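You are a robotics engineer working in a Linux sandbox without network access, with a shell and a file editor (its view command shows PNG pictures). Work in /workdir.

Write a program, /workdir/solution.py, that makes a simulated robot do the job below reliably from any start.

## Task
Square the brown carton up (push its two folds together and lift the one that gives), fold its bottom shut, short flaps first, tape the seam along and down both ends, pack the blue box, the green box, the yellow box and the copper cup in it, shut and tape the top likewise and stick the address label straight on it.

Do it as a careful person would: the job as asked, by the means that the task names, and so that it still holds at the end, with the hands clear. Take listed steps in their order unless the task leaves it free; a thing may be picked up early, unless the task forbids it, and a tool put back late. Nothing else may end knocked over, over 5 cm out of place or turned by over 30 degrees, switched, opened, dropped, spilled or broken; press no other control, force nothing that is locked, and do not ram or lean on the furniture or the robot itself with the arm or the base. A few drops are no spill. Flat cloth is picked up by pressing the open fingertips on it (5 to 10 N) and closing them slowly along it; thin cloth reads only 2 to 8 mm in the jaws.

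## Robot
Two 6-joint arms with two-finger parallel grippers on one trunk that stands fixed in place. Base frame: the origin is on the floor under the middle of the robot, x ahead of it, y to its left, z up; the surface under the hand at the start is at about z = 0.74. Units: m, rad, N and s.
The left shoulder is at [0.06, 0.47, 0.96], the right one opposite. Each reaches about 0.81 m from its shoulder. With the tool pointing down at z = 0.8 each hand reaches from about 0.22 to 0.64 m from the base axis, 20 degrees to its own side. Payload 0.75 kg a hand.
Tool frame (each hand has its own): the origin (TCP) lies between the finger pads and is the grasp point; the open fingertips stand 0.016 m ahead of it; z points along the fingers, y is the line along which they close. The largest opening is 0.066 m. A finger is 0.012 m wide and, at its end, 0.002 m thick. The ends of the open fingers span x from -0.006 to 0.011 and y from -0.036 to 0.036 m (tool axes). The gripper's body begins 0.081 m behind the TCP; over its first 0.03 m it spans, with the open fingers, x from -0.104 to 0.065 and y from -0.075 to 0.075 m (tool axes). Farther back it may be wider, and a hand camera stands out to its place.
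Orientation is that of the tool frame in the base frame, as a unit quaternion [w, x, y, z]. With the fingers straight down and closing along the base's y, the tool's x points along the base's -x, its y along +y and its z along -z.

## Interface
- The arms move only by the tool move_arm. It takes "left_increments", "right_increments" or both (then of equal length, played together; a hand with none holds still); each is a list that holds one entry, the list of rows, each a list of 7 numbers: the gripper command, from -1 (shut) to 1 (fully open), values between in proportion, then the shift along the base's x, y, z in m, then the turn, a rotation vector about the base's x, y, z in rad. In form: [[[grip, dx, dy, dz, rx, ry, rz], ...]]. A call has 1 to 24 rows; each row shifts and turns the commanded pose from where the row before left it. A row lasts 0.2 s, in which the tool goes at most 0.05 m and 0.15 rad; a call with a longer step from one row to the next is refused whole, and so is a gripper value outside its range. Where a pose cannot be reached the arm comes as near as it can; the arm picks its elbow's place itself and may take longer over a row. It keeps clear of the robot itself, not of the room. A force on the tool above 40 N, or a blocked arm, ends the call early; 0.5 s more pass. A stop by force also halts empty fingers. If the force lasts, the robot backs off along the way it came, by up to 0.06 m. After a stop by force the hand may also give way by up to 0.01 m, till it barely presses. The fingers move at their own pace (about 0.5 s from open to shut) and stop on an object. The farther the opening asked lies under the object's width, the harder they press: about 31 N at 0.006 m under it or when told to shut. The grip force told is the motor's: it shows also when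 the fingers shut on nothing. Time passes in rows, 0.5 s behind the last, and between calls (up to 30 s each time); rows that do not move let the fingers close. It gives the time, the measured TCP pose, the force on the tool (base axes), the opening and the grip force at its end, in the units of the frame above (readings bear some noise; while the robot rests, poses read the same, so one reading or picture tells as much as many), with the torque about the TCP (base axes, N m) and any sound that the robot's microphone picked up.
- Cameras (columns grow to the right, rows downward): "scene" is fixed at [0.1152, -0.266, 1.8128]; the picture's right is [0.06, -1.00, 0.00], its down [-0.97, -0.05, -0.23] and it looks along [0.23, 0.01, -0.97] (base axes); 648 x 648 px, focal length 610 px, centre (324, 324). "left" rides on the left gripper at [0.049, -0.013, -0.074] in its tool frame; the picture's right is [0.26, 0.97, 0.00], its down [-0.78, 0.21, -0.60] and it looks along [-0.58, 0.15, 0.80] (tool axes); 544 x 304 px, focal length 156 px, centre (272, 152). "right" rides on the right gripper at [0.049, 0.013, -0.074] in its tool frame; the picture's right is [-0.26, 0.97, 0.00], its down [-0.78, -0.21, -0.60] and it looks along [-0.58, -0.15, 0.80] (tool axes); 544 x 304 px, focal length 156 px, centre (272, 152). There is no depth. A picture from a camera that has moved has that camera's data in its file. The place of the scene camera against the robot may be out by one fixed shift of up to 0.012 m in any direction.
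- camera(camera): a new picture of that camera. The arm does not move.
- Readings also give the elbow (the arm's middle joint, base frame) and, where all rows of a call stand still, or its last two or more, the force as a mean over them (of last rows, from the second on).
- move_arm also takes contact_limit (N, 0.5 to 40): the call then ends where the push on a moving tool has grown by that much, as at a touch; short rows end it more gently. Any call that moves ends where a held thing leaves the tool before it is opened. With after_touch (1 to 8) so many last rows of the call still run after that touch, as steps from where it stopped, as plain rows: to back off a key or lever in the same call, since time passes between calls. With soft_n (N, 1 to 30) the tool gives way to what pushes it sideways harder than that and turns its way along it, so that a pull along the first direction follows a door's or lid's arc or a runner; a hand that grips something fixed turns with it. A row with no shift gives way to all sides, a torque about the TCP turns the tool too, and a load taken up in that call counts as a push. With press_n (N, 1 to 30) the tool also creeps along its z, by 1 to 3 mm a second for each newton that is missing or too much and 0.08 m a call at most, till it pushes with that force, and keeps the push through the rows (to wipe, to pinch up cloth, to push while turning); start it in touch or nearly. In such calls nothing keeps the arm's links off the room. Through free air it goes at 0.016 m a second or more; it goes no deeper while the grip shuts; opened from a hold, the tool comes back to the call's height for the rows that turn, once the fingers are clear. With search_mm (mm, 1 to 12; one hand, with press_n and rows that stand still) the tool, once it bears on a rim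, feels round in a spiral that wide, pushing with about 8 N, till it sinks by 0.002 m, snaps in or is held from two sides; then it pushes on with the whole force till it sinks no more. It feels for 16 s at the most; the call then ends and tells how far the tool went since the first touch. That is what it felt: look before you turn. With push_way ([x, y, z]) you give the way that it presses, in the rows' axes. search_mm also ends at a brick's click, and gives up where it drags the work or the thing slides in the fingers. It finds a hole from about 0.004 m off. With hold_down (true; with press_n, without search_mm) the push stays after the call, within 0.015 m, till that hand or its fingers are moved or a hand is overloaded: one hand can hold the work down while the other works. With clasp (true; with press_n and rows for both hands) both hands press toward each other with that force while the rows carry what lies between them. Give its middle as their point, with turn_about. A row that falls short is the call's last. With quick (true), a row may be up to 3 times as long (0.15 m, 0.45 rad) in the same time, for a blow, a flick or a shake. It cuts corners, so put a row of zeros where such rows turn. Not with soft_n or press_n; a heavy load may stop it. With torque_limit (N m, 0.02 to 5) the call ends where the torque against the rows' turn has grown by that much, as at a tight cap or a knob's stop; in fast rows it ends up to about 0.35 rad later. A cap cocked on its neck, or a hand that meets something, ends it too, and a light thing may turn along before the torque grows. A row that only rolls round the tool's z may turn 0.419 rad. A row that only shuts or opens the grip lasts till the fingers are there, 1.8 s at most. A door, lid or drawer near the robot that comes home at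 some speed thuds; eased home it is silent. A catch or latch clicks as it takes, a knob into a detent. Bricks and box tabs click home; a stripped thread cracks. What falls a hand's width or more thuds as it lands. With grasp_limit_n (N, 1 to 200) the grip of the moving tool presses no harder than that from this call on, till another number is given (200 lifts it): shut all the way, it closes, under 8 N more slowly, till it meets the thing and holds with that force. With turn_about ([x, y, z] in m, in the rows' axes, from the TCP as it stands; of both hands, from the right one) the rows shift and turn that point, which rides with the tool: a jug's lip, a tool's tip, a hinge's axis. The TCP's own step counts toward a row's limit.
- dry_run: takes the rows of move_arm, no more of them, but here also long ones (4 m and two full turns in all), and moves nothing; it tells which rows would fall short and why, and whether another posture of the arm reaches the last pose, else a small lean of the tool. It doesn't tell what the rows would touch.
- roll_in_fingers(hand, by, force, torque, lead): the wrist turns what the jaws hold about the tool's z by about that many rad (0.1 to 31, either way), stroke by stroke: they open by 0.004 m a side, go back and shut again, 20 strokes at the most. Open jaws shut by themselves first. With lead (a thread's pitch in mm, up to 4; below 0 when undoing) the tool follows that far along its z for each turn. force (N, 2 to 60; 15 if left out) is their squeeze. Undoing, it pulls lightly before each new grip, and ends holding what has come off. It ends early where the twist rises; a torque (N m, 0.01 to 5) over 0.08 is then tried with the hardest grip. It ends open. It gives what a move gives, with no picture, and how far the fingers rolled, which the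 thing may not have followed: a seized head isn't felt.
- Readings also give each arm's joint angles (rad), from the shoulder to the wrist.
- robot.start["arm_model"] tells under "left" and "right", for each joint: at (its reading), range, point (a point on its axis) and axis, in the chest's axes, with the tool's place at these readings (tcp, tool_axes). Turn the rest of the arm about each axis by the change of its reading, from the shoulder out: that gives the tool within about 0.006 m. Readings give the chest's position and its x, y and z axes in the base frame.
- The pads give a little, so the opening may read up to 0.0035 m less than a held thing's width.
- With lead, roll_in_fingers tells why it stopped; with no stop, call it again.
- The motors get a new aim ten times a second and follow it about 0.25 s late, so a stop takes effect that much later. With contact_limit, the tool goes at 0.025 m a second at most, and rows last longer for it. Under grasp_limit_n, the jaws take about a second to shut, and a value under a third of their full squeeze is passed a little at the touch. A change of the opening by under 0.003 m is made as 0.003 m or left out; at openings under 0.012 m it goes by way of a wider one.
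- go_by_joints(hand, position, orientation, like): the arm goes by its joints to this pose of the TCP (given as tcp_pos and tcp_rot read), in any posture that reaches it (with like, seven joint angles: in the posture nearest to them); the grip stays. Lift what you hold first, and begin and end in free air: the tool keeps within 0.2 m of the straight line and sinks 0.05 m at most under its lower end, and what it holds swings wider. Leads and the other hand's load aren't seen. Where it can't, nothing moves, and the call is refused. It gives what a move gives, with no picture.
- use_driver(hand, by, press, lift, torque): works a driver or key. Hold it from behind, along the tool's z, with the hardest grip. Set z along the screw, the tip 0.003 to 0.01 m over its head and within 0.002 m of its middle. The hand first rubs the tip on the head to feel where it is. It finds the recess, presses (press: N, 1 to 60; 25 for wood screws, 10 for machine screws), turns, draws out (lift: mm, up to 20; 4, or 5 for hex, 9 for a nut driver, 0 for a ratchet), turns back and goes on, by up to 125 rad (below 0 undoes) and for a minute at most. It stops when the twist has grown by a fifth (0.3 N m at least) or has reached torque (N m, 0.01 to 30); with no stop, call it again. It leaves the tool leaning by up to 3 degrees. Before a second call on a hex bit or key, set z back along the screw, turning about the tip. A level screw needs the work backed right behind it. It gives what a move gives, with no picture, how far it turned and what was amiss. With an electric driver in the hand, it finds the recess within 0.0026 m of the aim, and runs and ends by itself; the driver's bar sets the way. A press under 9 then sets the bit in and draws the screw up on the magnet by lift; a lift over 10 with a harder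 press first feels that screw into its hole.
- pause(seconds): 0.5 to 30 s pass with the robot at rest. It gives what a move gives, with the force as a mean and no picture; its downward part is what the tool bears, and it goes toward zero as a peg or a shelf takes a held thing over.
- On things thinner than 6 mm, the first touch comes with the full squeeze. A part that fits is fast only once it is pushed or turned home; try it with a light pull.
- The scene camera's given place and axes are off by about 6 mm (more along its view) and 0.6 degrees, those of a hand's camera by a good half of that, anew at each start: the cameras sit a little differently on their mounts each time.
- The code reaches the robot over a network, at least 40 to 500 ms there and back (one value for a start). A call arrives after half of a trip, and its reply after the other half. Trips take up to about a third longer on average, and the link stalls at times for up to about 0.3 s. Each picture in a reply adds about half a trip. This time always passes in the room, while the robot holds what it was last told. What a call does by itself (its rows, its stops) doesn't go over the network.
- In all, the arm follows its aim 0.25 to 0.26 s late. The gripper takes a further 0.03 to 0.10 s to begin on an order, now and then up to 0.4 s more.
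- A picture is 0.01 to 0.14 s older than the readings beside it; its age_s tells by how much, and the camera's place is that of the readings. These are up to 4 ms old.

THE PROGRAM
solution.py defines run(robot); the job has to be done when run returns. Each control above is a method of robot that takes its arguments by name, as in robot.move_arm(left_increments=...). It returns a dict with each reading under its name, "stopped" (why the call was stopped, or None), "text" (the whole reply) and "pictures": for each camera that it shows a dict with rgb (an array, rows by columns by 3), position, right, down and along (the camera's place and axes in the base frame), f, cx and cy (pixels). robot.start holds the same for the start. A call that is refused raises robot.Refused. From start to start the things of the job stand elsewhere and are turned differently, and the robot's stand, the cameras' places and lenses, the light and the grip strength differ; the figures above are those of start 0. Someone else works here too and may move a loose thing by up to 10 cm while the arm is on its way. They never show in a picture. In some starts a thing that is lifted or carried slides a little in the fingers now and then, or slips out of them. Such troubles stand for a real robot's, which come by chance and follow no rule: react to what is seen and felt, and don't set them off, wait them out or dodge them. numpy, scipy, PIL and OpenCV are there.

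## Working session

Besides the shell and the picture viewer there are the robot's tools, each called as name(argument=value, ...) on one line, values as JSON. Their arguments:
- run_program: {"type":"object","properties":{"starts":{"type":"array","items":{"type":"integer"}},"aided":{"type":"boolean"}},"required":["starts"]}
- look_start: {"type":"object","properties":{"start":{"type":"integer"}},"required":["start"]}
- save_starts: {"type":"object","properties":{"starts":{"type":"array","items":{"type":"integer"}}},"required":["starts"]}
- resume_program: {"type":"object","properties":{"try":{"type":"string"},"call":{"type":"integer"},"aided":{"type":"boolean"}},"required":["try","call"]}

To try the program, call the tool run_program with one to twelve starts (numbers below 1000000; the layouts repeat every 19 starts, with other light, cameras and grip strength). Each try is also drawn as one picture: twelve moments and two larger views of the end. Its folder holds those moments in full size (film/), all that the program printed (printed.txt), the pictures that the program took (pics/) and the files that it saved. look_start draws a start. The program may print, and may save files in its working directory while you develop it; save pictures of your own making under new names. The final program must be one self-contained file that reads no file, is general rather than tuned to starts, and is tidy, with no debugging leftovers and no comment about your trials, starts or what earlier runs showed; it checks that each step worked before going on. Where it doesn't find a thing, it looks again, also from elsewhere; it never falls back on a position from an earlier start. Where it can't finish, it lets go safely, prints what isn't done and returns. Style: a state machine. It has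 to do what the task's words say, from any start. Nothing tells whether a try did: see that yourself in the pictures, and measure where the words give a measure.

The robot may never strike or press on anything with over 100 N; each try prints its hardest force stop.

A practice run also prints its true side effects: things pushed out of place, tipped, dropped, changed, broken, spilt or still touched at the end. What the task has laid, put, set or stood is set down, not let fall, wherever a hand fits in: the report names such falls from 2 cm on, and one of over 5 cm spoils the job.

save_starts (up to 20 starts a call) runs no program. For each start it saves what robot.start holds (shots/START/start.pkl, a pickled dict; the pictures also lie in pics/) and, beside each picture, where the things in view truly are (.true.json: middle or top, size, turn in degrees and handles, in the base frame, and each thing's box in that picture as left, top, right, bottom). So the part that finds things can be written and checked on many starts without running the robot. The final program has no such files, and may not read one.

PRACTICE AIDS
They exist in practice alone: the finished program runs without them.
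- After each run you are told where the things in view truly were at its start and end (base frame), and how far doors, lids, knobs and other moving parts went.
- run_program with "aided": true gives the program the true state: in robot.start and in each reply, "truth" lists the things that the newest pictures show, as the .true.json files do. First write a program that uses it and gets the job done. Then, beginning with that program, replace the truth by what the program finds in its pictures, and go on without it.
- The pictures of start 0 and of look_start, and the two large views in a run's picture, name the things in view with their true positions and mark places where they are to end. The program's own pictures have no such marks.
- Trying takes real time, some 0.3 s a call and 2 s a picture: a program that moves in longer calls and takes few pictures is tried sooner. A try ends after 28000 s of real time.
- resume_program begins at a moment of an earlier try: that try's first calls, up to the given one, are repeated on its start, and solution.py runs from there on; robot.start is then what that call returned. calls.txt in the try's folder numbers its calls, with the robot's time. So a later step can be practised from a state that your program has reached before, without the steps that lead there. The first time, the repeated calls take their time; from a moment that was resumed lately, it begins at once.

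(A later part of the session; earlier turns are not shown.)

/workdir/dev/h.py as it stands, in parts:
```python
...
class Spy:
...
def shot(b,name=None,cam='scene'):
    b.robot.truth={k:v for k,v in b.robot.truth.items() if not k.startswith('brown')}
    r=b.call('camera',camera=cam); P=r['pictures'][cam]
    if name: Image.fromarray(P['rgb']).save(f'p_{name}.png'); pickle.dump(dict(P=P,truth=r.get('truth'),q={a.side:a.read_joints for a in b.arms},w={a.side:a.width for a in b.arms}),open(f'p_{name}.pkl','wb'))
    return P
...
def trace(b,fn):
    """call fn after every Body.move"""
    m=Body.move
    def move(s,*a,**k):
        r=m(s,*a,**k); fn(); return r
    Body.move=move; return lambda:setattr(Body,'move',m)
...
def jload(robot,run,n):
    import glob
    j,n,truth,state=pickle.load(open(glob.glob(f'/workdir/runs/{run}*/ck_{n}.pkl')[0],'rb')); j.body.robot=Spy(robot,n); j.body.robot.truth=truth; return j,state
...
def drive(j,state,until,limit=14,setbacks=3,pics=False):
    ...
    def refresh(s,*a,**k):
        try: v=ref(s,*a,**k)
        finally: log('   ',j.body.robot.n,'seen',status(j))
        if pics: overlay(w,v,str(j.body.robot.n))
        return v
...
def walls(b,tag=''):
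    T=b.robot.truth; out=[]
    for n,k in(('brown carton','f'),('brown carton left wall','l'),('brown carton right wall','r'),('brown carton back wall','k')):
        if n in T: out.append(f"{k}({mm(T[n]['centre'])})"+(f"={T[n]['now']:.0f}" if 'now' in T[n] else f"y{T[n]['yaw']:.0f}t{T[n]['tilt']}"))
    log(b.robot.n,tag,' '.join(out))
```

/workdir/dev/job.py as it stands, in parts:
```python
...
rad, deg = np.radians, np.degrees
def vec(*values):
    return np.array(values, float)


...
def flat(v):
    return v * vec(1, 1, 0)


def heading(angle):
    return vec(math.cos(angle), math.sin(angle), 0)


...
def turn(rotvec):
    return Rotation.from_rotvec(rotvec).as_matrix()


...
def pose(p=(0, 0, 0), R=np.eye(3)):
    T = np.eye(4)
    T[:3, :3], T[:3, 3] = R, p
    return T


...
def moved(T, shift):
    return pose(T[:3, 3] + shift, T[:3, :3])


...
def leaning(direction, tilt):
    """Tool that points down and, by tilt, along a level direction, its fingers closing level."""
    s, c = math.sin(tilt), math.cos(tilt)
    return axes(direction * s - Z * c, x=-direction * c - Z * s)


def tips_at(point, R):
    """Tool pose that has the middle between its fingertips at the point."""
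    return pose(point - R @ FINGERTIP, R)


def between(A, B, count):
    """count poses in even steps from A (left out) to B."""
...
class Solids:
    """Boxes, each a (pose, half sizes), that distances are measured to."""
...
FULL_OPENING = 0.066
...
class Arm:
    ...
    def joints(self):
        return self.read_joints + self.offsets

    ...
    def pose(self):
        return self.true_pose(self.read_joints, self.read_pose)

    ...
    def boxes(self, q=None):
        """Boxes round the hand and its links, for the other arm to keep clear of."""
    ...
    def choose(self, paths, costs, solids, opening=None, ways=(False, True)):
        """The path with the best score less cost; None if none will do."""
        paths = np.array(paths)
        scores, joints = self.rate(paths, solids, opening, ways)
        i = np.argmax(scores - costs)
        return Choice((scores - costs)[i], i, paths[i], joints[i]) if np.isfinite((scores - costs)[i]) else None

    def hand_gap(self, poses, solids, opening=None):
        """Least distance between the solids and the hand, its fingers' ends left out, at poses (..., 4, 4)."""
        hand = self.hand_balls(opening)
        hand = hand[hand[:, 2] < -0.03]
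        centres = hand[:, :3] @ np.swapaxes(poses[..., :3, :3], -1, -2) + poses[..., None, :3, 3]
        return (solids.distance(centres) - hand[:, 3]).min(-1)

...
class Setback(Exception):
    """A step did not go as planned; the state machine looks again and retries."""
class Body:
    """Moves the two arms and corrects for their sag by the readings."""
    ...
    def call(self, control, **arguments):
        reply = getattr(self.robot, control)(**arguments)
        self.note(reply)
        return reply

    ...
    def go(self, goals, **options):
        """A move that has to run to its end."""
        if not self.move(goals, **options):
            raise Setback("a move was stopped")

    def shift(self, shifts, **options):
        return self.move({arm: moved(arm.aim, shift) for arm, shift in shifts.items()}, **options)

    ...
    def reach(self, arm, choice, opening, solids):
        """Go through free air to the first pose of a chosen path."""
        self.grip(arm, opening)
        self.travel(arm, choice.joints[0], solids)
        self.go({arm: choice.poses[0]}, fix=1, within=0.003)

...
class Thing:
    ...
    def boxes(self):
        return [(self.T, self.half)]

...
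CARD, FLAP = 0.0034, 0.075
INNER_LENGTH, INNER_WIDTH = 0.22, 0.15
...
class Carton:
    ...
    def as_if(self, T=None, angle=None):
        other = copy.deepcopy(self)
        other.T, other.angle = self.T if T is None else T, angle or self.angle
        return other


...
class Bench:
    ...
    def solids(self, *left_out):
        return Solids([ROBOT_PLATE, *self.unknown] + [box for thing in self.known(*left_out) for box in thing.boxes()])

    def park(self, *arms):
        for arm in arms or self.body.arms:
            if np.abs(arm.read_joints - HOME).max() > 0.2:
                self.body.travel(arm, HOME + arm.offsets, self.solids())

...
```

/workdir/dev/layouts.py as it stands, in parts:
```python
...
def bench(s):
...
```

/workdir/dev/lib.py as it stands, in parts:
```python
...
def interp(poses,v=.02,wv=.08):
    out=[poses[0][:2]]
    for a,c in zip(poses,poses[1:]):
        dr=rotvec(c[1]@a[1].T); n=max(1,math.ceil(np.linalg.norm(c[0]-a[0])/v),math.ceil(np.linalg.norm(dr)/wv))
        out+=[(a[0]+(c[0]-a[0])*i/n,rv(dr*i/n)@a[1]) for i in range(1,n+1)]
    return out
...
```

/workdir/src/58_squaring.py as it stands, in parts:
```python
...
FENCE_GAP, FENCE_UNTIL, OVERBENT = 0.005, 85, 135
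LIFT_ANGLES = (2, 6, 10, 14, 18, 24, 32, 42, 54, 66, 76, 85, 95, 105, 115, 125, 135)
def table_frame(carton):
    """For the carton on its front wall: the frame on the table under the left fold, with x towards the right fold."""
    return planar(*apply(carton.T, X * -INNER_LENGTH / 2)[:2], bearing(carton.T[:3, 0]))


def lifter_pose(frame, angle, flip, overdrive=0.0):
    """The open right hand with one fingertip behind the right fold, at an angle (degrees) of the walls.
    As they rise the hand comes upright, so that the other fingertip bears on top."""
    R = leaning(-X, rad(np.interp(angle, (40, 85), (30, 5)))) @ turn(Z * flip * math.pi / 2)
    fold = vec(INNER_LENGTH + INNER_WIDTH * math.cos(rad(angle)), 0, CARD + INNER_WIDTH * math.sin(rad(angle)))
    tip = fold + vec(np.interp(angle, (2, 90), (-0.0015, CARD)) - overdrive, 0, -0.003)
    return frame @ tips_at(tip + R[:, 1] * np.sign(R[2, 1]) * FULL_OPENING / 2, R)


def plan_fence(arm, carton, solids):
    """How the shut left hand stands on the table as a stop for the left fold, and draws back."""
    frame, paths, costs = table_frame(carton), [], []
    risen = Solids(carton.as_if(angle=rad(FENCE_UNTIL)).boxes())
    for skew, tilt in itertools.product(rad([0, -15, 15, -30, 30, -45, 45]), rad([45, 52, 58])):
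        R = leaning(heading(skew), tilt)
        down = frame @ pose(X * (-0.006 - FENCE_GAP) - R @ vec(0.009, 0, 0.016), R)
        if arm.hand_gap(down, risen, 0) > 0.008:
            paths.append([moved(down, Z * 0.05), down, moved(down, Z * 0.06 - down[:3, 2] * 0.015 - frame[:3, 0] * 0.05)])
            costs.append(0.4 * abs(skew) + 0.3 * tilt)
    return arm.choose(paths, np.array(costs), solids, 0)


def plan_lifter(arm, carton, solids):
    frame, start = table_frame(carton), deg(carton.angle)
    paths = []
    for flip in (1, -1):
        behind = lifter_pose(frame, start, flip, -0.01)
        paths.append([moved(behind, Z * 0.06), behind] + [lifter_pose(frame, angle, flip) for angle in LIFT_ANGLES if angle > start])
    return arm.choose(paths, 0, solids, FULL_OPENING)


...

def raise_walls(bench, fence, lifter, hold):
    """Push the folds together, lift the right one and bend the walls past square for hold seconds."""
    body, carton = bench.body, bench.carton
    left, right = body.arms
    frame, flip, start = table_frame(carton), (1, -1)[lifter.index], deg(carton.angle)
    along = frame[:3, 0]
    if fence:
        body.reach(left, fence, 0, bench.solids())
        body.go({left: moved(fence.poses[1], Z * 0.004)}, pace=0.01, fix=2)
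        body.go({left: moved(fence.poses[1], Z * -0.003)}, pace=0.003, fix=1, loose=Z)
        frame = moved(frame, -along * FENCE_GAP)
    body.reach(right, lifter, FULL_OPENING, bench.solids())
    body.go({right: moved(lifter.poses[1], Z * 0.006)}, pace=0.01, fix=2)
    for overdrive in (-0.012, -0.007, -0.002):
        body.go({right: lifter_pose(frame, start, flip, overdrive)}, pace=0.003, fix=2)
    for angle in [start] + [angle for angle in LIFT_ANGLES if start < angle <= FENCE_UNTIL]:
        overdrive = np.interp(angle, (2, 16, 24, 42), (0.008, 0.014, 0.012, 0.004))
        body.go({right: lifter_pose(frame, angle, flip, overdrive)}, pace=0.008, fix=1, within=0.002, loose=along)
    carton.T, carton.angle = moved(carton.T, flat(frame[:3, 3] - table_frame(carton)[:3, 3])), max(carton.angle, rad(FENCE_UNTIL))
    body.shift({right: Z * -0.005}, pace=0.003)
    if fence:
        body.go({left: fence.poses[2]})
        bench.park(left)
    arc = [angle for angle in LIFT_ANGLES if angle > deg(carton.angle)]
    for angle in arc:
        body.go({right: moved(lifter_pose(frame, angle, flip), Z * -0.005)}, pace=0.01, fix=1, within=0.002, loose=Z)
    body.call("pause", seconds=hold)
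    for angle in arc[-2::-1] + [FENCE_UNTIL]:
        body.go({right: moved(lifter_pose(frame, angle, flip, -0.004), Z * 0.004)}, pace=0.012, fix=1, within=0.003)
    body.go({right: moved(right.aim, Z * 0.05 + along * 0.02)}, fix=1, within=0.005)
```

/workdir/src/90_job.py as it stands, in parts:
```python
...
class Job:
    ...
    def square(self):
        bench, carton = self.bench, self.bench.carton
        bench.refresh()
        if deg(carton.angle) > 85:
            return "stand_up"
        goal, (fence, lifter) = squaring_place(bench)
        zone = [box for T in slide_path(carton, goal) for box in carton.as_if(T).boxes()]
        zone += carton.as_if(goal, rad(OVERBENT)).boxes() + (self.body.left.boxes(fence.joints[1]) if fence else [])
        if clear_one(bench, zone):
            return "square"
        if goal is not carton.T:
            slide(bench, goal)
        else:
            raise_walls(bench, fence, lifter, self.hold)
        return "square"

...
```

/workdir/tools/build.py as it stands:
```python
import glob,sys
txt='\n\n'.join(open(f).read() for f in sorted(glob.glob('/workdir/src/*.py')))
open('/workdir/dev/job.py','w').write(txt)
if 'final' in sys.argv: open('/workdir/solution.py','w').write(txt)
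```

resume_program(try="081_start0", call=176, aided=true)

```text
start 0: the program ran to its end; ended at 272 s after 41 calls; force stops 1, the hardest at 40 N; side effects: none; picture: runs/082_start0/film.png
truly, at the start (base frame, m): brown carton middle [0.371, -0.263, 0.742], turned -81.0 degrees; blue box middle [0.393, 0.156, 0.756], turned 113.0 degrees; brown carton inside top [0.327, -0.271, 0.818], turned -81.0 degrees; green box middle [0.287, -0.033, 0.754], turned 15.0 degrees; yellow box middle [0.393, -0.022, 0.752], turned 109.0 degrees; copper cup middle [0.239, 0.062, 0.761], turned 165.0 degrees; address label middle [0.525, 0.078, 0.815], turned -94.0 degrees; brown carton back wall middle [0.395, -0.411, 0.751], turned to 178.0 degrees (shut 90.0, open 0.0); brown carton back bottom flap middle [0.308, -0.426, 0.751], turned to 0.0 degrees (shut 90.0, open 0.0); brown carton back top flap middle [0.483, -0.396, 0.751], turned to 0.0 degrees (shut 90.0, open 0.0); red tape gun middle [0.397, -0.602, 0.769], turned 6.0 degrees; brown carton front bottom flap middle [0.283, -0.278, 0.742], turned to 0.0 degrees (shut 90.0, open 0.0); label feeder middle [0.551, 0.076, 0.777], turned -94.0 degrees; brown carton front top flap middle [0.458, -0.249, 0.742], turned to 0.0 degrees (shut 90.0, open 0.0); brown carton left wall middle [0.365, -0.229, 0.748], turned to 2.0 degrees (shut 90.0, open 0.0); brown carton left bottom flap middle [0.281, -0.243, 0.748], turned to 0.0 degrees (shut 90.0, open 0.0)
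truly, at the end (base frame, m): brown carton middle [0.334, -0.239, 0.742], turned -90.0 degrees; blue box middle [0.393, 0.156, 0.756], turned 113.0 degrees; brown carton inside top [0.29, -0.239, 0.819], turned -90.0 degrees; green box middle [0.317, 0.132, 0.754], turned 120.0 degrees; yellow box middle [0.392, 0.008, 0.752], turned 120.0 degrees; copper cup middle [0.239, 0.062, 0.761], turned 165.0 degrees; address label middle [0.525, 0.078, 0.815], turned -94.0 degrees; brown carton left wall middle [0.334, -0.204, 0.748], turned to 2.0 degrees (shut 90.0, open 0.0); brown carton left top flap middle [0.419, -0.204, 0.748], turned to 0.1 degrees (shut 90.0, open 0.0); brown carton left bottom flap middle [0.249, -0.203, 0.748], turned to 0.1 degrees (shut 90.0, open 0.0); brown carton back wall middle [0.334, -0.389, 0.751], turned to 178.0 degrees (shut 90.0, open 0.0); brown carton front top flap middle [0.423, -0.239, 0.742], turned to 0.1 degrees (shut 90.0, open 0.0); brown carton front bottom flap middle [0.246, -0.239, 0.742], turned to -0.0 degrees (shut 90.0, open 0.0); brown carton back top flap middle [0.423, -0.389, 0.751], turned to 0.3 degrees (shut 90.0, open 0.0); brown carton back bottom flap middle [0.245, -0.388, 0.751], turned to 0.2 degrees (shut 90.0, open 0.0); red tape gun middle [0.397, -0.602, 0.769], turned 6.0 degrees
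truly, parts that move: brown carton back wall turns from 90 (shut) to 0 (open) degrees: 178 at the start, 177.9 to 178 on the way, 178 at the end; brown carton back bottom flap turns from 90 (shut) to 0 (open) degrees: 0 at the start, 0 to 0.2 on the way, 0.2 at the end; brown carton back top flap turns from 90 (shut) to 0 (open) degrees: 0 at the start, 0 to 0.3 on the way, 0.3 at the end; brown carton front bottom flap turns from 90 (shut) to 0 (open) degrees: 0 at the start, 0 to 0.1 on the way, -0 at the end; brown carton front top flap turns from 90 (shut) to 0 (open) degrees: 0 at the start, 0 to 0.1 on the way, 0.1 at the end; brown carton left wall turns from 90 (shut) to 0 (open) degrees: 2 at the start, 2 to 2.1 on the way, 2 at the end; brown carton left bottom flap turns from 90 (shut) to 0 (open) degrees: 0 at the start, 0 to 0.1 on the way, 0.1 at the end; brown carton left top flap turns from 90 (shut) to 0 (open) degrees: 0 at the start, 0 to 0.1 on the way, 0.1 at the end
```

```bash
cd /workdir; cd $(ls -d runs/*|tail -1); pwd; cat log.txt
```

```text
/workdir/runs/082_start0
176 square
    180 seen C(328,-240) y-90 r90 a3/178 s0,0,0,0 l0,0,0,0 [] err cart(-2,2;-0)
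  ! 215 move_arm stopped in row 3 (right hand): the force on the tool passed its limit at 40 N (the reading []
  SETBACK 215 a move was stopped ['square', 'raise_walls', 'go']
216 END square cart(-6,-1;-0) labe(-0,4;0) tape(-2,2;-0) gree(-1,2;0) yell(-4,6;0) blue(-1,5;0) copp(-2,3;24) leaf(-0,1;0)
```

```bash
cd /workdir; ls -d runs/* | tail -2; cat > solution.py <<'EOF'
import sys; sys.path.insert(0,'/workdir/dev'); from h import *
def run(robot):
    j,s=jload(robot,'081',176); b=j.body
    def fn():
        if b.robot.n>196:
            r=b.right; shot(b,str(b.robot.n)); lo=r.tip-r.pose[:3,1]*np.sign(r.pose[2,1])*.033
            walls(b,f'lo {mm(lo)} e {mm(r.pose[:3,3]-r.aim[:3,3])} ld {mm(r.lead[:3])} F {ff(r.force)} L {mm(b.left.tip)}')
    trace(b,fn); drive(j,s,['stand_up'],limit=1,setbacks=1)
    shot(b,'e',cam='right')
EOF
```

```text
runs/081_start0
runs/082_start0
```

resume_program(try="081_start0", call=176, aided=true)

```text
start 0: the program ran to its end; ended at 277 s after 55 calls; force stops 1, the hardest at 40 N; side effects: none; picture: runs/083_start0/film.png
truly, at the start (base frame, m): brown carton middle [0.371, -0.263, 0.742], turned -81.0 degrees; blue box middle [0.393, 0.156, 0.756], turned 113.0 degrees; brown carton inside top [0.327, -0.271, 0.818], turned -81.0 degrees; green box middle [0.287, -0.033, 0.754], turned 15.0 degrees; yellow box middle [0.393, -0.022, 0.752], turned 109.0 degrees; copper cup middle [0.239, 0.062, 0.761], turned 165.0 degrees; address label middle [0.525, 0.078, 0.815], turned -94.0 degrees; brown carton back wall middle [0.395, -0.411, 0.751], turned to 178.0 degrees (shut 90.0, open 0.0); brown carton back bottom flap middle [0.308, -0.426, 0.751], turned to 0.0 degrees (shut 90.0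, open 0.0); brown carton back top flap middle [0.483, -0.396, 0.751], turned to 0.0 degrees (shut 90.0, open 0.0); red tape gun middle [0.397, -0.602, 0.769], turned 6.0 degrees; brown carton front bottom flap middle [0.283, -0.278, 0.742], turned to 0.0 degrees (shut 90.0, open 0.0); label feeder middle [0.551, 0.076, 0.777], turned -94.0 degrees; brown carton front top flap middle [0.458, -0.249, 0.742], turned to 0.0 degrees (shut 90.0, open 0.0); brown carton left wall middle [0.365, -0.229, 0.748], turned to 2.0 degrees (shut 90.0, open 0.0); brown carton left bottom flap middle [0.281, -0.243, 0.748], turned to 0.0 degrees (shut 90.0, open 0.0)
truly, at the end (base frame, m): blue box middle [0.393, 0.156, 0.756], turned 113.0 degrees; brown carton inside top [0.289, -0.239, 0.819], turned -90.0 degrees; green box middle [0.317, 0.132, 0.754], turned 120.0 degrees; yellow box middle [0.392, 0.008, 0.752], turned 120.0 degrees; copper cup middle [0.239, 0.062, 0.761], turned 165.0 degrees; address label middle [0.525, 0.078, 0.815], turned -94.0 degrees; brown carton left wall middle [0.334, -0.204, 0.748], turned to 2.0 degrees (shut 90.0, open 0.0); brown carton left top flap middle [0.419, -0.204, 0.748], turned to 0.2 degrees (shut 90.0, open 0.0); brown carton left bottom flap middle [0.249, -0.204, 0.748], turned to 0.2 degrees (shut 90.0, open 0.0); brown carton back wall middle [0.333, -0.389, 0.751], turned to 178.0 degrees (shut 90.0, open 0.0); brown carton front top flap middle [0.423, -0.239, 0.742], turned to -0.0 degrees (shut 90.0, open 0.0); brown carton front bottom flap middle [0.245, -0.239, 0.742], turned to -0.0 degrees (shut 90.0, open 0.0); brown carton back top flap middle [0.422, -0.389, 0.751], turned to 0.3 degrees (shut 90.0, open 0.0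); brown carton back bottom flap middle [0.244, -0.389, 0.751], turned to 0.3 degrees (shut 90.0, open 0.0); red tape gun middle [0.397, -0.602, 0.769], turned 6.0 degrees; label feeder middle [0.551, 0.076, 0.777], turned -94.0 degrees
truly, parts that move: brown carton back wall turns from 90 (shut) to 0 (open) degrees: 178 at the start, 177.9 to 178 on the way, 178 at the end; brown carton back bottom flap turns from 90 (shut) to 0 (open) degrees: 0 at the start, 0 to 0.4 on the way, 0.3 at the end; brown carton back top flap turns from 90 (shut) to 0 (open) degrees: 0 at the start, 0 to 0.4 on the way, 0.3 at the end; brown carton front bottom flap turns from 90 (shut) to 0 (open) degrees: 0 at the start, -0.1 to 0.1 on the way, -0 at the end; brown carton front top flap turns from 90 (shut) to 0 (open) degrees: 0 at the start, -0.1 to 0.1 on the way, -0 at the end; brown carton left wall turns from 90 (shut) to 0 (open) degrees: 2 at the start, 2 to 2.1 on the way, 2 at the end; brown carton left bottom flap turns from 90 (shut) to 0 (open) degrees: 0 at the start, 0 to 0.2 on the way, 0.2 at the end; brown carton left top flap turns from 90 (shut) to 0 (open) degrees: 0 at the start, 0 to 0.2 on the way, 0.2 at the end
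```

```bash
cd /workdir; cd $(ls -d runs/*|tail -1); pwd; cat log.txt
```

```text
/workdir/runs/083_start0
176 square
    180 seen C(328,-240) y-90 r90 a3/178 s0,0,0,0 l0,0,0,0 [] err cart(-2,2;-0)
199 lo 328,-508,753 e 0,1,-1 ld -1,2,-0 F 2,-3,3 L 328,-124,743 l(330,-207,748)=2 k(330,-392,751)=178
201 lo 327,-505,748 e -0,0,0 ld -1,2,-0 F 2,-2,4 L 328,-124,743 l(330,-207,748)=2 k(330,-392,751)=178
203 lo 328,-501,747 e -0,-0,-1 ld -1,2,-0 F 2,-3,2 L 328,-124,743 l(330,-207,748)=2 k(330,-392,751)=178
207 lo 327,-498,746 e 0,-2,-2 ld -1,7,4 F 7,-14,-4 L 328,-124,743 l(330,-205,748)=2 k(330,-390,751)=178
210 lo 326,-496,747 e -2,-11,-1 ld -1,7,6 F -1,-23,-4 L 329,-123,743 l(331,-204,748)=2 k(330,-389,752)=178
213 lo 326,-495,756 e -1,-12,0 ld -0,7,8 F -0,-26,-5 L 330,-122,743 l(331,-203,750)=2 k(330,-387,758)=178
215 lo 327,-494,767 e -0,-14,0 ld -0,7,8 F 1,-26,-6 L 331,-122,744 l(332,-202,752)=2 k(331,-387,766)=178
217 lo 328,-493,777 e 0,-16,0 ld -0,7,8 F 0,-30,-4 L 331,-122,743 l(332,-202,754)=2 k(332,-386,773)=178
219 lo 328,-492,787 e 1,-18,0 ld -0,7,8 F -1,-31,-2 L 331,-121,744 l(333,-201,757)=2 k(332,-385,780)=178
221 lo 328,-490,802 e 0,-19,0 ld -0,7,8 F -2,-33,-2 L 332,-121,744 l(333,-200,759)=2 k(332,-383,790)=178
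224 lo 329,-485,824 e 1,-20,4 ld -1,7,7 F -3,-33,6 L 332,-120,743 l(334,-199,764)=2 k(333,-379,805)=178
227 lo 328,-480,841 e 1,-27,1 ld -2,7,7 F -3,-40,4 L 333,-120,744 l(334,-197,767)=2 k(332,-375,818)=178
  ! 228 move_arm stopped in row 2 (right hand): the force on the tool passed its limit at 40 N (the reading []
229 lo 330,-480,845 e 0,0,0 ld 0,0,0 F -1,1,3 L 333,-120,744 l(334,-204,748)=2 k(333,-389,751)=178
  SETBACK 229 a move was stopped ['square', 'raise_walls', 'go']
230 END square labe(-0,4;0) tape(-2,2;-0) gree(-1,2;0) yell(-4,6;0) blue(-1,5;0) copp(-2,3;24) leaf(-0,1;0)
```

```bash
cd /workdir
python3 - <<'EOF'
p='/workdir/src/58_squaring.py'; s=open(p).read()
a=s.index('def lifter_pose'); b=s.index('def plan_lifter')
s=s[:a]+'''def lifter_pose(frame, angle, flip, overdrive=0.0):
    """The open right hand with one fingertip against the right fold, at an angle (degrees) of the walls.
    As they rise the hand comes upright, so that the other fingertip bears on top."""
    R = leaning(-X, rad(np.interp(angle, (40, 85), (30, 5)))) @ turn(Z * flip * math.pi / 2)
    fold = vec(INNER_LENGTH + INNER_WIDTH * math.cos(rad(angle)), 0, CARD + INNER_WIDTH * math.sin(rad(angle)))
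    tip = fold + vec(np.interp(angle, (2, 90), (0, CARD)) - overdrive, 0, np.interp(angle, (2, 60), (-0.0005, -0.003)))
    return frame @ tips_at(tip + R[:, 1] * np.sign(R[2, 1]) * FULL_OPENING / 2, R)


def plan_fence(arm, carton, solids):
    """How the shut left hand stands on the table as a stop for the left fold: first with the edge of its fingertips
    as high as the crease, so that a push opens the fold, then leaning back out of the wall's way."""
    frame, paths, costs = table_frame(carton), [], []
    risen = Solids(carton.as_if(angle=rad(FENCE_UNTIL)).boxes())
    for skew, tilt in itertools.product(rad([0, -15, 15, -30, 30, -45, 45]), rad([45, 52, 58])):
        first, last = (frame @ tips_at(X * -FENCE_GAP + Z * 0.01 * math.sin(lean) - R @ X * -0.0055, R)
                       for lean in (rad(20), tilt) for R in [leaning(heading(skew), lean)])
        if arm.hand_gap(last, risen, 0) > 0.008:
            paths.append([moved(first, Z * 0.05), first, last, moved(last, Z * 0.06 - last[:3, 2] * 0.015 - frame[:3, 0] * 0.05)])
            costs.append(0.4 * abs(skew) + 0.3 * tilt)
    return arm.choose(paths, np.array(costs), solids, 0)


'''+s[b:]
a=s.index('def raise_walls')
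s=s[:a]+'''def raise_walls(bench, fence, lifter, hold):
    """Push the folds together, lift the right one and bend the walls past square for hold seconds."""
    body, carton = bench.body, bench.carton
    left, right = body.arms
    frame, flip, start = table_frame(carton), (1, -1)[lifter.index], deg(carton.angle)
    along = frame[:3, 0]
    if fence:
        body.reach(left, fence, 0, bench.solids())
        body.go({left: moved(fence.poses[1], Z * 0.004)}, pace=0.01, fix=2)
        body.go({left: moved(fence.poses[1], Z * -0.003)}, pace=0.003, fix=1, loose=Z)
        frame = moved(frame, -along * FENCE_GAP)
    body.reach(right, lifter, FULL_OPENING, bench.solids())
    body.go({right: moved(lifter.poses[1], Z * 0.004)}, pace=0.01, fix=2)
    for overdrive in (-0.012, -0.005, 0.002):
        body.go({right: lifter_pose(frame, start, flip, overdrive)}, pace=0.003, fix=2, within=0.0007, loose=along)
    for angle in [start] + [angle for angle in LIFT_ANGLES if start < angle <= FENCE_UNTIL]:
        overdrive = np.interp(angle, (2, 16, 24, 42), (0.01, 0.014, 0.012, 0.004))
        goals = {right: lifter_pose(frame, angle, flip, overdrive)}
        if fence and angle > 30:
            goals[left] = moved(between(*fence.poses[1:3], 30)[min(int(angle) - 30, 29)], Z * -0.003)
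        body.go(goals, pace=0.008, fix=1, within=0.002, loose=along)
    carton.T, carton.angle = moved(carton.T, flat(frame[:3, 3] - table_frame(carton)[:3, 3])), max(carton.angle, rad(FENCE_UNTIL))
    body.shift({right: Z * -0.005}, pace=0.003)
    if fence:
        body.go({left: fence.poses[3]})
        bench.park(left)
    arc = [angle for angle in LIFT_ANGLES if angle > deg(carton.angle)]
    for angle in arc:
        body.go({right: moved(lifter_pose(frame, angle, flip), Z * -0.005)}, pace=0.01, fix=1, within=0.002, loose=Z)
    body.call("pause", seconds=hold)
    for angle in arc[-2::-1] + [FENCE_UNTIL]:
        body.go({right: moved(lifter_pose(frame, angle, flip, -0.004), Z * 0.004)}, pace=0.012, fix=1, within=0.003)
    body.go({right: moved(right.aim, Z * 0.05 + along * 0.02)}, fix=1, within=0.005)
'''
open(p,'w').write(s)
p='/workdir/src/90_job.py'; s=open(p).read()
s=s.replace("(self.body.left.boxes(fence.joints[1]) if fence else [])","[box for q in (fence.joints[1:3] if fence else []) for box in self.body.left.boxes(q)]")
open(p,'w').write(s)
EOF
python3 tools/build.py; cat > solution.py <<'EOF'
import sys; sys.path.insert(0,'/workdir/dev'); from h import *
def run(robot):
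    j,s=jload(robot,'081',176); b=j.body
    def fn():
        if b.robot.n>199:
            r=b.right; shot(b,str(b.robot.n)); shot(b,f'r{b.robot.n}',cam='right'); lo=r.tip-r.pose[:3,1]*np.sign(r.pose[2,1])*.033
            walls(b,f'lo {mm(lo[1:])} e {mm(r.pose[1:3,3]-r.aim[1:3,3])} F {ff(r.force[1:])} L {mm(b.left.tip[1:])}')
    trace(b,fn); drive(j,s,['stand_up'],limit=1,setbacks=1)
EOF
```

```text
(no output)
```

resume_program(try="081_start0", call=176, aided=true)

```text
start 0: the program ran to its end; ended at 259 s after 28 calls; force stops 0; side effects: none; picture: runs/084_start0/film.png
truly, at the start (base frame, m): brown carton middle [0.371, -0.263, 0.742], turned -81.0 degrees; blue box middle [0.393, 0.156, 0.756], turned 113.0 degrees; brown carton inside top [0.327, -0.271, 0.818], turned -81.0 degrees; green box middle [0.287, -0.033, 0.754], turned 15.0 degrees; yellow box middle [0.393, -0.022, 0.752], turned 109.0 degrees; copper cup middle [0.239, 0.062, 0.761], turned 165.0 degrees; address label middle [0.525, 0.078, 0.815], turned -94.0 degrees; brown carton back wall middle [0.395, -0.411, 0.751], turned to 178.0 degrees (shut 90.0, open 0.0); brown carton back bottom flap middle [0.308, -0.426, 0.751], turned to 0.0 degrees (shut 90.0, open 0.0); brown carton back top flap middle [0.483, -0.396, 0.751], turned to 0.0 degrees (shut 90.0, open 0.0); red tape gun middle [0.397, -0.602, 0.769], turned 6.0 degrees; brown carton front bottom flap middle [0.283, -0.278, 0.742], turned to 0.0 degrees (shut 90.0, open 0.0); label feeder middle [0.551, 0.076, 0.777], turned -94.0 degrees; brown carton front top flap middle [0.458, -0.249, 0.742], turned to 0.0 degrees (shut 90.0, open 0.0); brown carton left wall middle [0.365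, -0.229, 0.748], turned to 2.0 degrees (shut 90.0, open 0.0); brown carton left bottom flap middle [0.281, -0.243, 0.748], turned to 0.0 degrees (shut 90.0, open 0.0)
truly, at the end (base frame, m): brown carton middle [0.33, -0.242, 0.742], turned -90.0 degrees; blue box middle [0.393, 0.156, 0.756], turned 113.0 degrees; brown carton inside top [0.285, -0.242, 0.818], turned -90.0 degrees; green box middle [0.317, 0.132, 0.754], turned 120.0 degrees; yellow box middle [0.413, 0.034, 0.752], turned 90.0 degrees; copper cup middle [0.239, 0.062, 0.761], turned 165.0 degrees; address label middle [0.525, 0.078, 0.815], turned -94.0 degrees; label feeder middle [0.551, 0.076, 0.777], turned -94.0 degrees; brown carton left top flap middle [0.415, -0.207, 0.748], turned to 0.0 degrees (shut 90.0, open 0.0); brown carton left wall middle [0.33, -0.207, 0.748], turned to 2.0 degrees (shut 90.0, open 0.0); brown carton front top flap middle [0.419, -0.242, 0.742], turned to 0.1 degrees (shut 90.0, open 0.0); brown carton left bottom flap middle [0.245, -0.207, 0.748], turned to 0.0 degrees (shut 90.0, open 0.0); brown carton front bottom flap middle [0.241, -0.243, 0.742], turned to 0.1 degrees (shut 90.0, open 0.0); brown carton back bottom flap middle [0.242, -0.392, 0.751], turned to 0.0 degrees (shut 90.0, open 0.0); red tape gun middle [0.397, -0.602, 0.769], turned 6.0 degrees; brown carton back wall middle [0.33, -0.392, 0.751], turned to 178.0 degrees (shut 90.0, open 0.0)
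truly, parts that move: brown carton back wall turns from 90 (shut) to 0 (open) degrees: 178 at the start, 178 to 178 on the way, 178 at the end; brown carton back bottom flap turns from 90 (shut) to 0 (open) degrees: 0 at the start, 0 to 0 on the way, 0 at the end; brown carton back top flap turns from 90 (shut) to 0 (open) degrees: 0 at the start, 0 to 0 on the way, 0 at the end; brown carton front bottom flap turns from 90 (shut) to 0 (open) degrees: 0 at the start, 0 to 0.1 on the way, 0.1 at the end; brown carton front top flap turns from 90 (shut) to 0 (open) degrees: 0 at the start, 0 to 0.1 on the way, 0.1 at the end; brown carton left wall turns from 90 (shut) to 0 (open) degrees: 2 at the start, 2 to 2 on the way, 2 at the end; brown carton left bottom flap turns from 90 (shut) to 0 (open) degrees: 0 at the start, 0 to 0 on the way, 0 at the end; brown carton left top flap turns from 90 (shut) to 0 (open) degrees: 0 at the start, 0 to 0 on the way, 0 at the end
```

```bash
cd /workdir; cd $(ls -d runs/*|tail -1); pwd; cat log.txt | sed 's/([0-9]*,/(/g'
```

```text
/workdir/runs/084_start0
176 square
    180 seen C(-240) y-90 r90 a3/178 s0,0,0,0 l0,0,0,0 [] err cart(-2,2;-0)
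204 lo -534,1102 e -1,-4 F -1,-1 L 41,819 f(-242,742)y-90t0 l(-207,748)=2 k(-392,751)=178
204 END square cart(-2,2;-0) labe(-0,4;0) tape(-2,2;-0) gree(-1,2;0) yell(-1,4;-0) blue(-1,5;0) copp(-2,3;24) leaf(-0,1;0)
```

```bash
cd /workdir; cat > solution.py <<'EOF'
import sys; sys.path.insert(0,'/workdir/dev'); from h import *
def run(robot):
    j,s=jload(robot,'084',204); b=j.body
    def fn():
        if b.right.pose[2,3]<.76 or fn.on:
            fn.on=1
            r=b.right; shot(b,str(b.robot.n)); shot(b,f'r{b.robot.n}',cam='right'); lo=r.tip-r.pose[:3,1]*np.sign(r.pose[2,1])*.033
            walls(b,f'lo {mm(lo[1:])} e {mm(r.pose[1:3,3]-r.aim[1:3,3])} F {ff(r.force[1:])} L {mm(b.left.tip[1:])}')
    fn.on=0; go=Body.reach
    def reach(s,a,*k):
        go(s,a,*k); fn.on=a is b.right
    Body.reach=reach
    trace(b,fn); drive(j,s,['stand_up'],limit=1,setbacks=1)
EOF
ls runs/084*/ck*; tail -1 runs/084*/calls.txt
```

```text
runs/084_start0/ck_176.pkl
runs/084_start0/ck_204.pkl
204 258.9 s camera
```

resume_program(try="084_start0", call=204, aided=true)

```text
start 0: the program ran to its end; ended at 280 s after 20 calls; force stops 0; side effects: none; picture: runs/085_start0/film.png
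truly, at the start (base frame, m): brown carton middle [0.371, -0.263, 0.742], turned -81.0 degrees; blue box middle [0.393, 0.156, 0.756], turned 113.0 degrees; brown carton inside top [0.327, -0.271, 0.818], turned -81.0 degrees; green box middle [0.287, -0.033, 0.754], turned 15.0 degrees; yellow box middle [0.393, -0.022, 0.752], turned 109.0 degrees; copper cup middle [0.239, 0.062, 0.761], turned 165.0 degrees; address label middle [0.525, 0.078, 0.815], turned -94.0 degrees; brown carton back wall middle [0.395, -0.411, 0.751], turned to 178.0 degrees (shut 90.0, open 0.0); brown carton back bottom flap middle [0.308, -0.426, 0.751], turned to 0.0 degrees (shut 90.0, open 0.0); brown carton back top flap middle [0.483, -0.396, 0.751], turned to 0.0 degrees (shut 90.0, open 0.0); red tape gun middle [0.397, -0.602, 0.769], turned 6.0 degrees; brown carton front bottom flap middle [0.283, -0.278, 0.742], turned to 0.0 degrees (shut 90.0, open 0.0); label feeder middle [0.551, 0.076, 0.777], turned -94.0 degrees; brown carton front top flap middle [0.458, -0.249, 0.742], turned to 0.0 degrees (shut 90.0, open 0.0); brown carton left wall middle [0.365, -0.229, 0.748], turned to 2.0 degrees (shut 90.0, open 0.0); brown carton left bottom flap middle [0.281, -0.243, 0.748], turned to 0.0 degrees (shut 90.0, open 0.0)
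truly, at the end (base frame, m): blue box middle [0.393, 0.156, 0.756], turned 113.0 degrees; brown carton inside top [0.29, -0.204, 0.818], turned -90.0 degrees; green box middle [0.317, 0.132, 0.754], turned 120.0 degrees; yellow box middle [0.413, 0.034, 0.752], turned 90.0 degrees; copper cup middle [0.239, 0.062, 0.761], turned 165.0 degrees; address label middle [0.525, 0.078, 0.815], turned -94.0 degrees; brown carton back wall middle [0.335, -0.354, 0.751], turned to 178.0 degrees (shut 90.0, open 0.0); brown carton back top flap middle [0.424, -0.353, 0.751], turned to 0.0 degrees (shut 90.0, open 0.0); brown carton left wall middle [0.335, -0.169, 0.748], turned to 2.0 degrees (shut 90.0, open 0.0); brown carton front top flap middle [0.424, -0.204, 0.742], turned to 0.1 degrees (shut 90.0, open 0.0); brown carton back bottom flap middle [0.246, -0.354, 0.751], turned to 0.0 degrees (shut 90.0, open 0.0); brown carton front bottom flap middle [0.246, -0.204, 0.742], turned to 0.1 degrees (shut 90.0, open 0.0); brown carton left top flap middle [0.419, -0.168, 0.748], turned to 0.0 degrees (shut 90.0, open 0.0); brown carton left bottom flap middle [0.25, -0.169, 0.748], turned to 0.0 degrees (shut 90.0, open 0.0); red tape gun middle [0.397, -0.602, 0.769], turned 6.0 degrees; leaflet middle [0.681, -0.411, 0.873], turned -90.0 degrees
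truly, parts that move: brown carton back wall turns from 90 (shut) to 0 (open) degrees: 178 at the start, 178 to 178 on the way, 178 at the end; brown carton back bottom flap turns from 90 (shut) to 0 (open) degrees: 0 at the start, 0 to 0 on the way, 0 at the end; brown carton back top flap turns from 90 (shut) to 0 (open) degrees: 0 at the start, 0 to 0 on the way, 0 at the end; brown carton front bottom flap turns from 90 (shut) to 0 (open) degrees: 0 at the start, 0 to 0.1 on the way, 0.1 at the end; brown carton front top flap turns from 90 (shut) to 0 (open) degrees: 0 at the start, 0 to 0.1 on the way, 0.1 at the end; brown carton left wall turns from 90 (shut) to 0 (open) degrees: 2 at the start, 2 to 2 on the way, 2 at the end; brown carton left bottom flap turns from 90 (shut) to 0 (open) degrees: 0 at the start, 0 to 0 on the way, 0 at the end; brown carton left top flap turns from 90 (shut) to 0 (open) degrees: 0 at the start, 0 to 0 on the way, 0 at the end
```

```bash
cd /workdir; cd $(ls -d runs/*|tail -1); pwd; cat log.txt | sed 's/([0-9]*,/(/g'
```

```text
/workdir/runs/085_start0
204 square
    209 seen C(-240) y-90 r90 a3/2 s0,0,0,0 l0,0,0,0 [] err cart(-2,2;-0)
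217 lo -353,758 e -0,1 F 1,4 L 576,1102 l(-207,748)=2 k(-392,751)=178
224 lo -245,801 e 1,0 F 0,-6 L 575,1102 l(-169,748)=2 k(-354,751)=178
224 END square labe(-0,4;0) tape(-2,2;-0) gree(-1,2;0) yell(-1,4;-0) blue(-1,5;0) copp(-2,3;24) leaf(-0,1;0)
```

```bash
cd /workdir; cat > solution.py <<'EOF'
import sys; sys.path.insert(0,'/workdir/dev'); from h import *
def run(robot):
    j,s=jload(robot,'085',224); b=j.body
    def fn():
        if b.right.pose[2,3]<.79: fn.on=1
        if fn.on:
            r=b.right; shot(b,str(b.robot.n)); shot(b,f'r{b.robot.n}',cam='right'); lo=r.tip-r.pose[:3,1]*np.sign(r.pose[2,1])*.033
            walls(b,f'lo {mm(lo[1:])} e {mm(r.pose[1:3,3]-r.aim[1:3,3])} F {ff(r.force[1:])} L {mm(b.left.tip[1:])}')
    fn.on=0; rw=J.raise_walls
    def traced(*a):
        off=trace(b,fn); rw(*a); off(); j.bench.refresh(); walls(b); raise Setback('done')
    J.raise_walls=traced
    drive(j,s,['stand_up'],limit=4,setbacks=1)
EOF
```

```text
(no output)
```

resume_program(try="085_start0", call=224, aided=true)

```text
start 0: the program ran to its end; ended at 401 s after 138 calls; force stops 0; side effects: none; picture: runs/086_start0/film.png
truly, at the start (base frame, m): brown carton middle [0.371, -0.263, 0.742], turned -81.0 degrees; blue box middle [0.393, 0.156, 0.756], turned 113.0 degrees; brown carton inside top [0.327, -0.271, 0.818], turned -81.0 degrees; green box middle [0.287, -0.033, 0.754], turned 15.0 degrees; yellow box middle [0.393, -0.022, 0.752], turned 109.0 degrees; copper cup middle [0.239, 0.062, 0.761], turned 165.0 degrees; address label middle [0.525, 0.078, 0.815], turned -94.0 degrees; brown carton back wall middle [0.395, -0.411, 0.751], turned to 178.0 degrees (shut 90.0, open 0.0); brown carton back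 bottom flap middle [0.308, -0.426, 0.751], turned to 0.0 degrees (shut 90.0, open 0.0); brown carton back top flap middle [0.483, -0.396, 0.751], turned to 0.0 degrees (shut 90.0, open 0.0); red tape gun middle [0.397, -0.602, 0.769], turned 6.0 degrees; brown carton front bottom flap middle [0.283, -0.278, 0.742], turned to 0.0 degrees (shut 90.0, open 0.0); label feeder middle [0.551, 0.076, 0.777], turned -94.0 degrees; brown carton front top flap middle [0.458, -0.249, 0.742], turned to 0.0 degrees (shut 90.0, open 0.0); brown carton left wall middle [0.365, -0.229, 0.748], turned to 2.0 degrees (shut 90.0, open 0.0); brown carton left bottom flap middle [0.281, -0.243, 0.748], turned to 0.0 degrees (shut 90.0, open 0.0)
truly, at the end (base frame, m): brown carton middle [0.339, -0.206, 0.742], turned -90.0 degrees; blue box middle [0.393, 0.156, 0.756], turned 113.0 degrees; green box middle [0.317, 0.132, 0.754], turned 120.0 degrees; yellow box middle [0.413, 0.034, 0.752], turned 90.0 degrees; copper cup middle [0.239, 0.062, 0.761], turned 165.0 degrees; address label middle [0.525, 0.078, 0.815], turned -94.0 degrees; brown carton right bottom flap middle [0.255, -0.314, 0.818], turned to -0.0 degrees (shut 90.0, open 0.0); brown carton right wall middle [0.34, -0.314, 0.819], turned to 93.1 degrees (shut 90.0, open 0.0); red tape gun middle [0.397, -0.602, 0.769], turned 6.0 degrees; brown carton back bottom flap middle [0.25, -0.198, 0.895], turned to 0.0 degrees (shut 90.0, open 0.0)
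truly, parts that move: brown carton back wall turns from 90 (shut) to 0 (open) degrees: 178 at the start, 45 to 178 on the way, 86.9 at the end; brown carton back bottom flap turns from 90 (shut) to 0 (open) degrees: 0 at the start, 0 to 0 on the way, 0 at the end; brown carton back top flap turns from 90 (shut) to 0 (open) degrees: 0 at the start, 0 to 0 on the way, 0 at the end; brown carton front bottom flap turns from 90 (shut) to 0 (open) degrees: 0 at the start, 0 to 0.1 on the way, 0.1 at the end; brown carton front top flap turns from 90 (shut) to 0 (open) degrees: 0 at the start, 0 to 0.1 on the way, 0.1 at the end; brown carton left wall turns from 90 (shut) to 0 (open) degrees: 2 at the start, 2 to 135 on the way, 93.1 at the end; brown carton left bottom flap turns from 90 (shut) to 0 (open) degrees: 0 at the start, 0 to 0 on the way, 0 at the end; brown carton left top flap turns from 90 (shut) to 0 (open) degrees: 0 at the start, 0 to 0 on the way, 0 at the end
```

```bash
cd /workdir; cd $(ls -d runs/*|tail -1); pwd; cat log.txt | sed 's/([0-9]*,/(/g'
```

```text
/workdir/runs/086_start0
224 square
    228 seen C(-201) y-90 r90 a3/178 s0,0,0,0 l0,0,0,0 [] err cart(-2,3;-0)
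248 lo -471,754 e 0,-0 F -2,5 L -82,741 f(-204,742)y-90t0 l(-169,748)=2 r(-389,744)=2 k(-354,751)=178
253 lo -468,749 e 0,-1 F -1,-0 L -83,741 f(-204,742)y-90t0 l(-169,748)=2 r(-389,744)=2 k(-354,751)=178
258 lo -460,748 e 1,-2 F -3,-6 L -83,741 f(-202,742)y-90t0 l(-167,748)=2 k(-352,751)=178
263 lo -458,750 e -4,-0 F -8,-8 L -83,741 f(-201,743)y-89t0 l(-166,749)=2 k(-351,753)=178
266 lo -457,752 e -11,1 F -19,-6 L -82,741 f(-200,742)y-89t0 l(-164,750)=3 k(-349,754)=177
270 lo -456,760 e -11,2 F -16,-4 L -80,741 f(-199,742)y-89t0 l(-163,754)=6 r(-384,750)=6 k(-348,762)=174
273 lo -454,769 e -12,0 F -18,-6 L -80,741 f(-198,742)y-90t0 l(-162,759)=10 r(-383,755)=10 k(-346,771)=170
276 lo -451,779 e -12,0 F -19,-4 L -80,741 f(-198,742)y-90t0 l(-161,764)=14 r(-382,760)=14 k(-344,782)=166
279 lo -449,788 e -13,-0 F -18,-4 L -80,741 f(-198,742)y-90t0 l(-159,769)=18 r(-381,765)=18 k(-341,791)=162
283 lo -443,804 e -11,1 F -15,-0 L -80,741 f(-198,742)y-90t0 l(-156,776)=24 r(-378,772)=24 k(-335,807)=156
287 lo -434,821 e -8,0 F -11,-3 L -80,741 f(-199,742)y-90t0 l(-152,785)=32 r(-374,781)=32 k(-326,824)=148
291 lo -419,843 e -4,1 F -8,-0 L -80,742 f(-199,743)y-89t1 l(-144,798)=42 r(-366,792)=42 k(-311,847)=138
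295 lo -397,862 e -5,0 F -6,1 L -82,743 f(-200,744)y-90t1 l(-133,809)=54 r(-356,803)=54 k(-289,868)=126
299 lo -371,879 e -5,1 F -5,-0 L -83,743 f(-201,745)y-89t1 l(-120,818)=67 r(-344,811)=67 k(-263,885)=113
303 lo -344,888 e -2,2 F -4,2 L -83,743 f(-202,745)y-89t2 l(-107,823)=78 r(-331,816)=78 k(-236,894)=102
307 lo -321,892 e -3,2 F -6,-0 L -83,743 f(-202,745)y-89t2 l(-96,825)=87 r(-320,818)=87 k(-213,898)=93
310 lo -321,892 e -2,7 F -3,12 L -83,743 f(-202,745)y-89t2 l(-96,825)=88 r(-319,818)=88 k(-213,898)=92
313 lo -321,892 e -2,7 F -4,14 L -22,779 f(-202,742)y-89t0 l(-95,819)=86 r(-319,818)=86 k(-212,895)=94
321 lo -296,891 e 0,7 F -5,11 L 575,1102 f(-202,742)y-89t0 l(-83,818)=95 r(-307,819)=95 k(-188,895)=85
325 lo -268,887 e 3,6 F 2,9 L 575,1102 f(-202,742)y-89t0 l(-69,815)=106 r(-293,816)=106 k(-160,890)=74
328 lo -247,878 e -0,7 F -3,9 L 575,1102 f(-202,742)y-89t0 l(-58,811)=115 r(-281,812)=115 k(-138,881)=65
332 lo -223,859 e 0,1 F -6,2 L 575,1102 f(-211,742)y-89t0 l(-52,801)=129 r(-275,803)=129 k(-116,861)=51
336 lo -205,849 e -1,8 F -10,15 L 575,1102 f(-203,742)y-89t0 l(-39,795)=135 r(-261,798)=135 k(-97,851)=45
341 lo -229,867 e -2,-1 F 6,-3 L 575,1102 f(-208,742)y-90t0 l(-53,804)=125 r(-276,806)=125 k(-122,869)=55
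344 lo -252,881 e -1,1 F 7,-3 L 575,1102 f(-206,742)y-89t0 l(-64,811)=114 r(-287,813)=114 k(-145,882)=66
347 lo -275,891 e -0,1 F 6,-2 L 575,1102 f(-206,742)y-90t0 l(-75,816)=105 r(-298,817)=105 k(-168,890)=75
350 lo -302,896 e -1,2 F 5,-3 L 575,1102 f(-206,742)y-90t0 l(-90,818)=93 r(-313,819)=93 k(-197,895)=87
354 lo -328,896 e -2,2 F 5,1 L 575,1102 f(-206,742)y-90t0 l(-90,818)=93 r(-314,819)=93 k(-198,895)=87
358 lo -348,944 e -2,1 F -1,-5 L 575,1102 f(-206,742)y-90t0 l(-90,818)=93 r(-314,819)=93 k(-198,895)=87
    361 seen C(-204) y-89 r90 a93/87 s0,0,0,0 l0,0,0,0 [] err cart(-2,2;1)
361  f(-206,742)y-90t0 l(-90,818)=93 r(-314,819)=93 k(-198,895)=87
  SETBACK 361 done ['square', 'traced']
362 END square cart(-2,2;1) labe(-0,4;0) tape(-2,2;-0) gree(-1,2;0) yell(-1,4;-0) blue(-1,5;0) copp(-2,3;24) leaf(-0,1;0)
```

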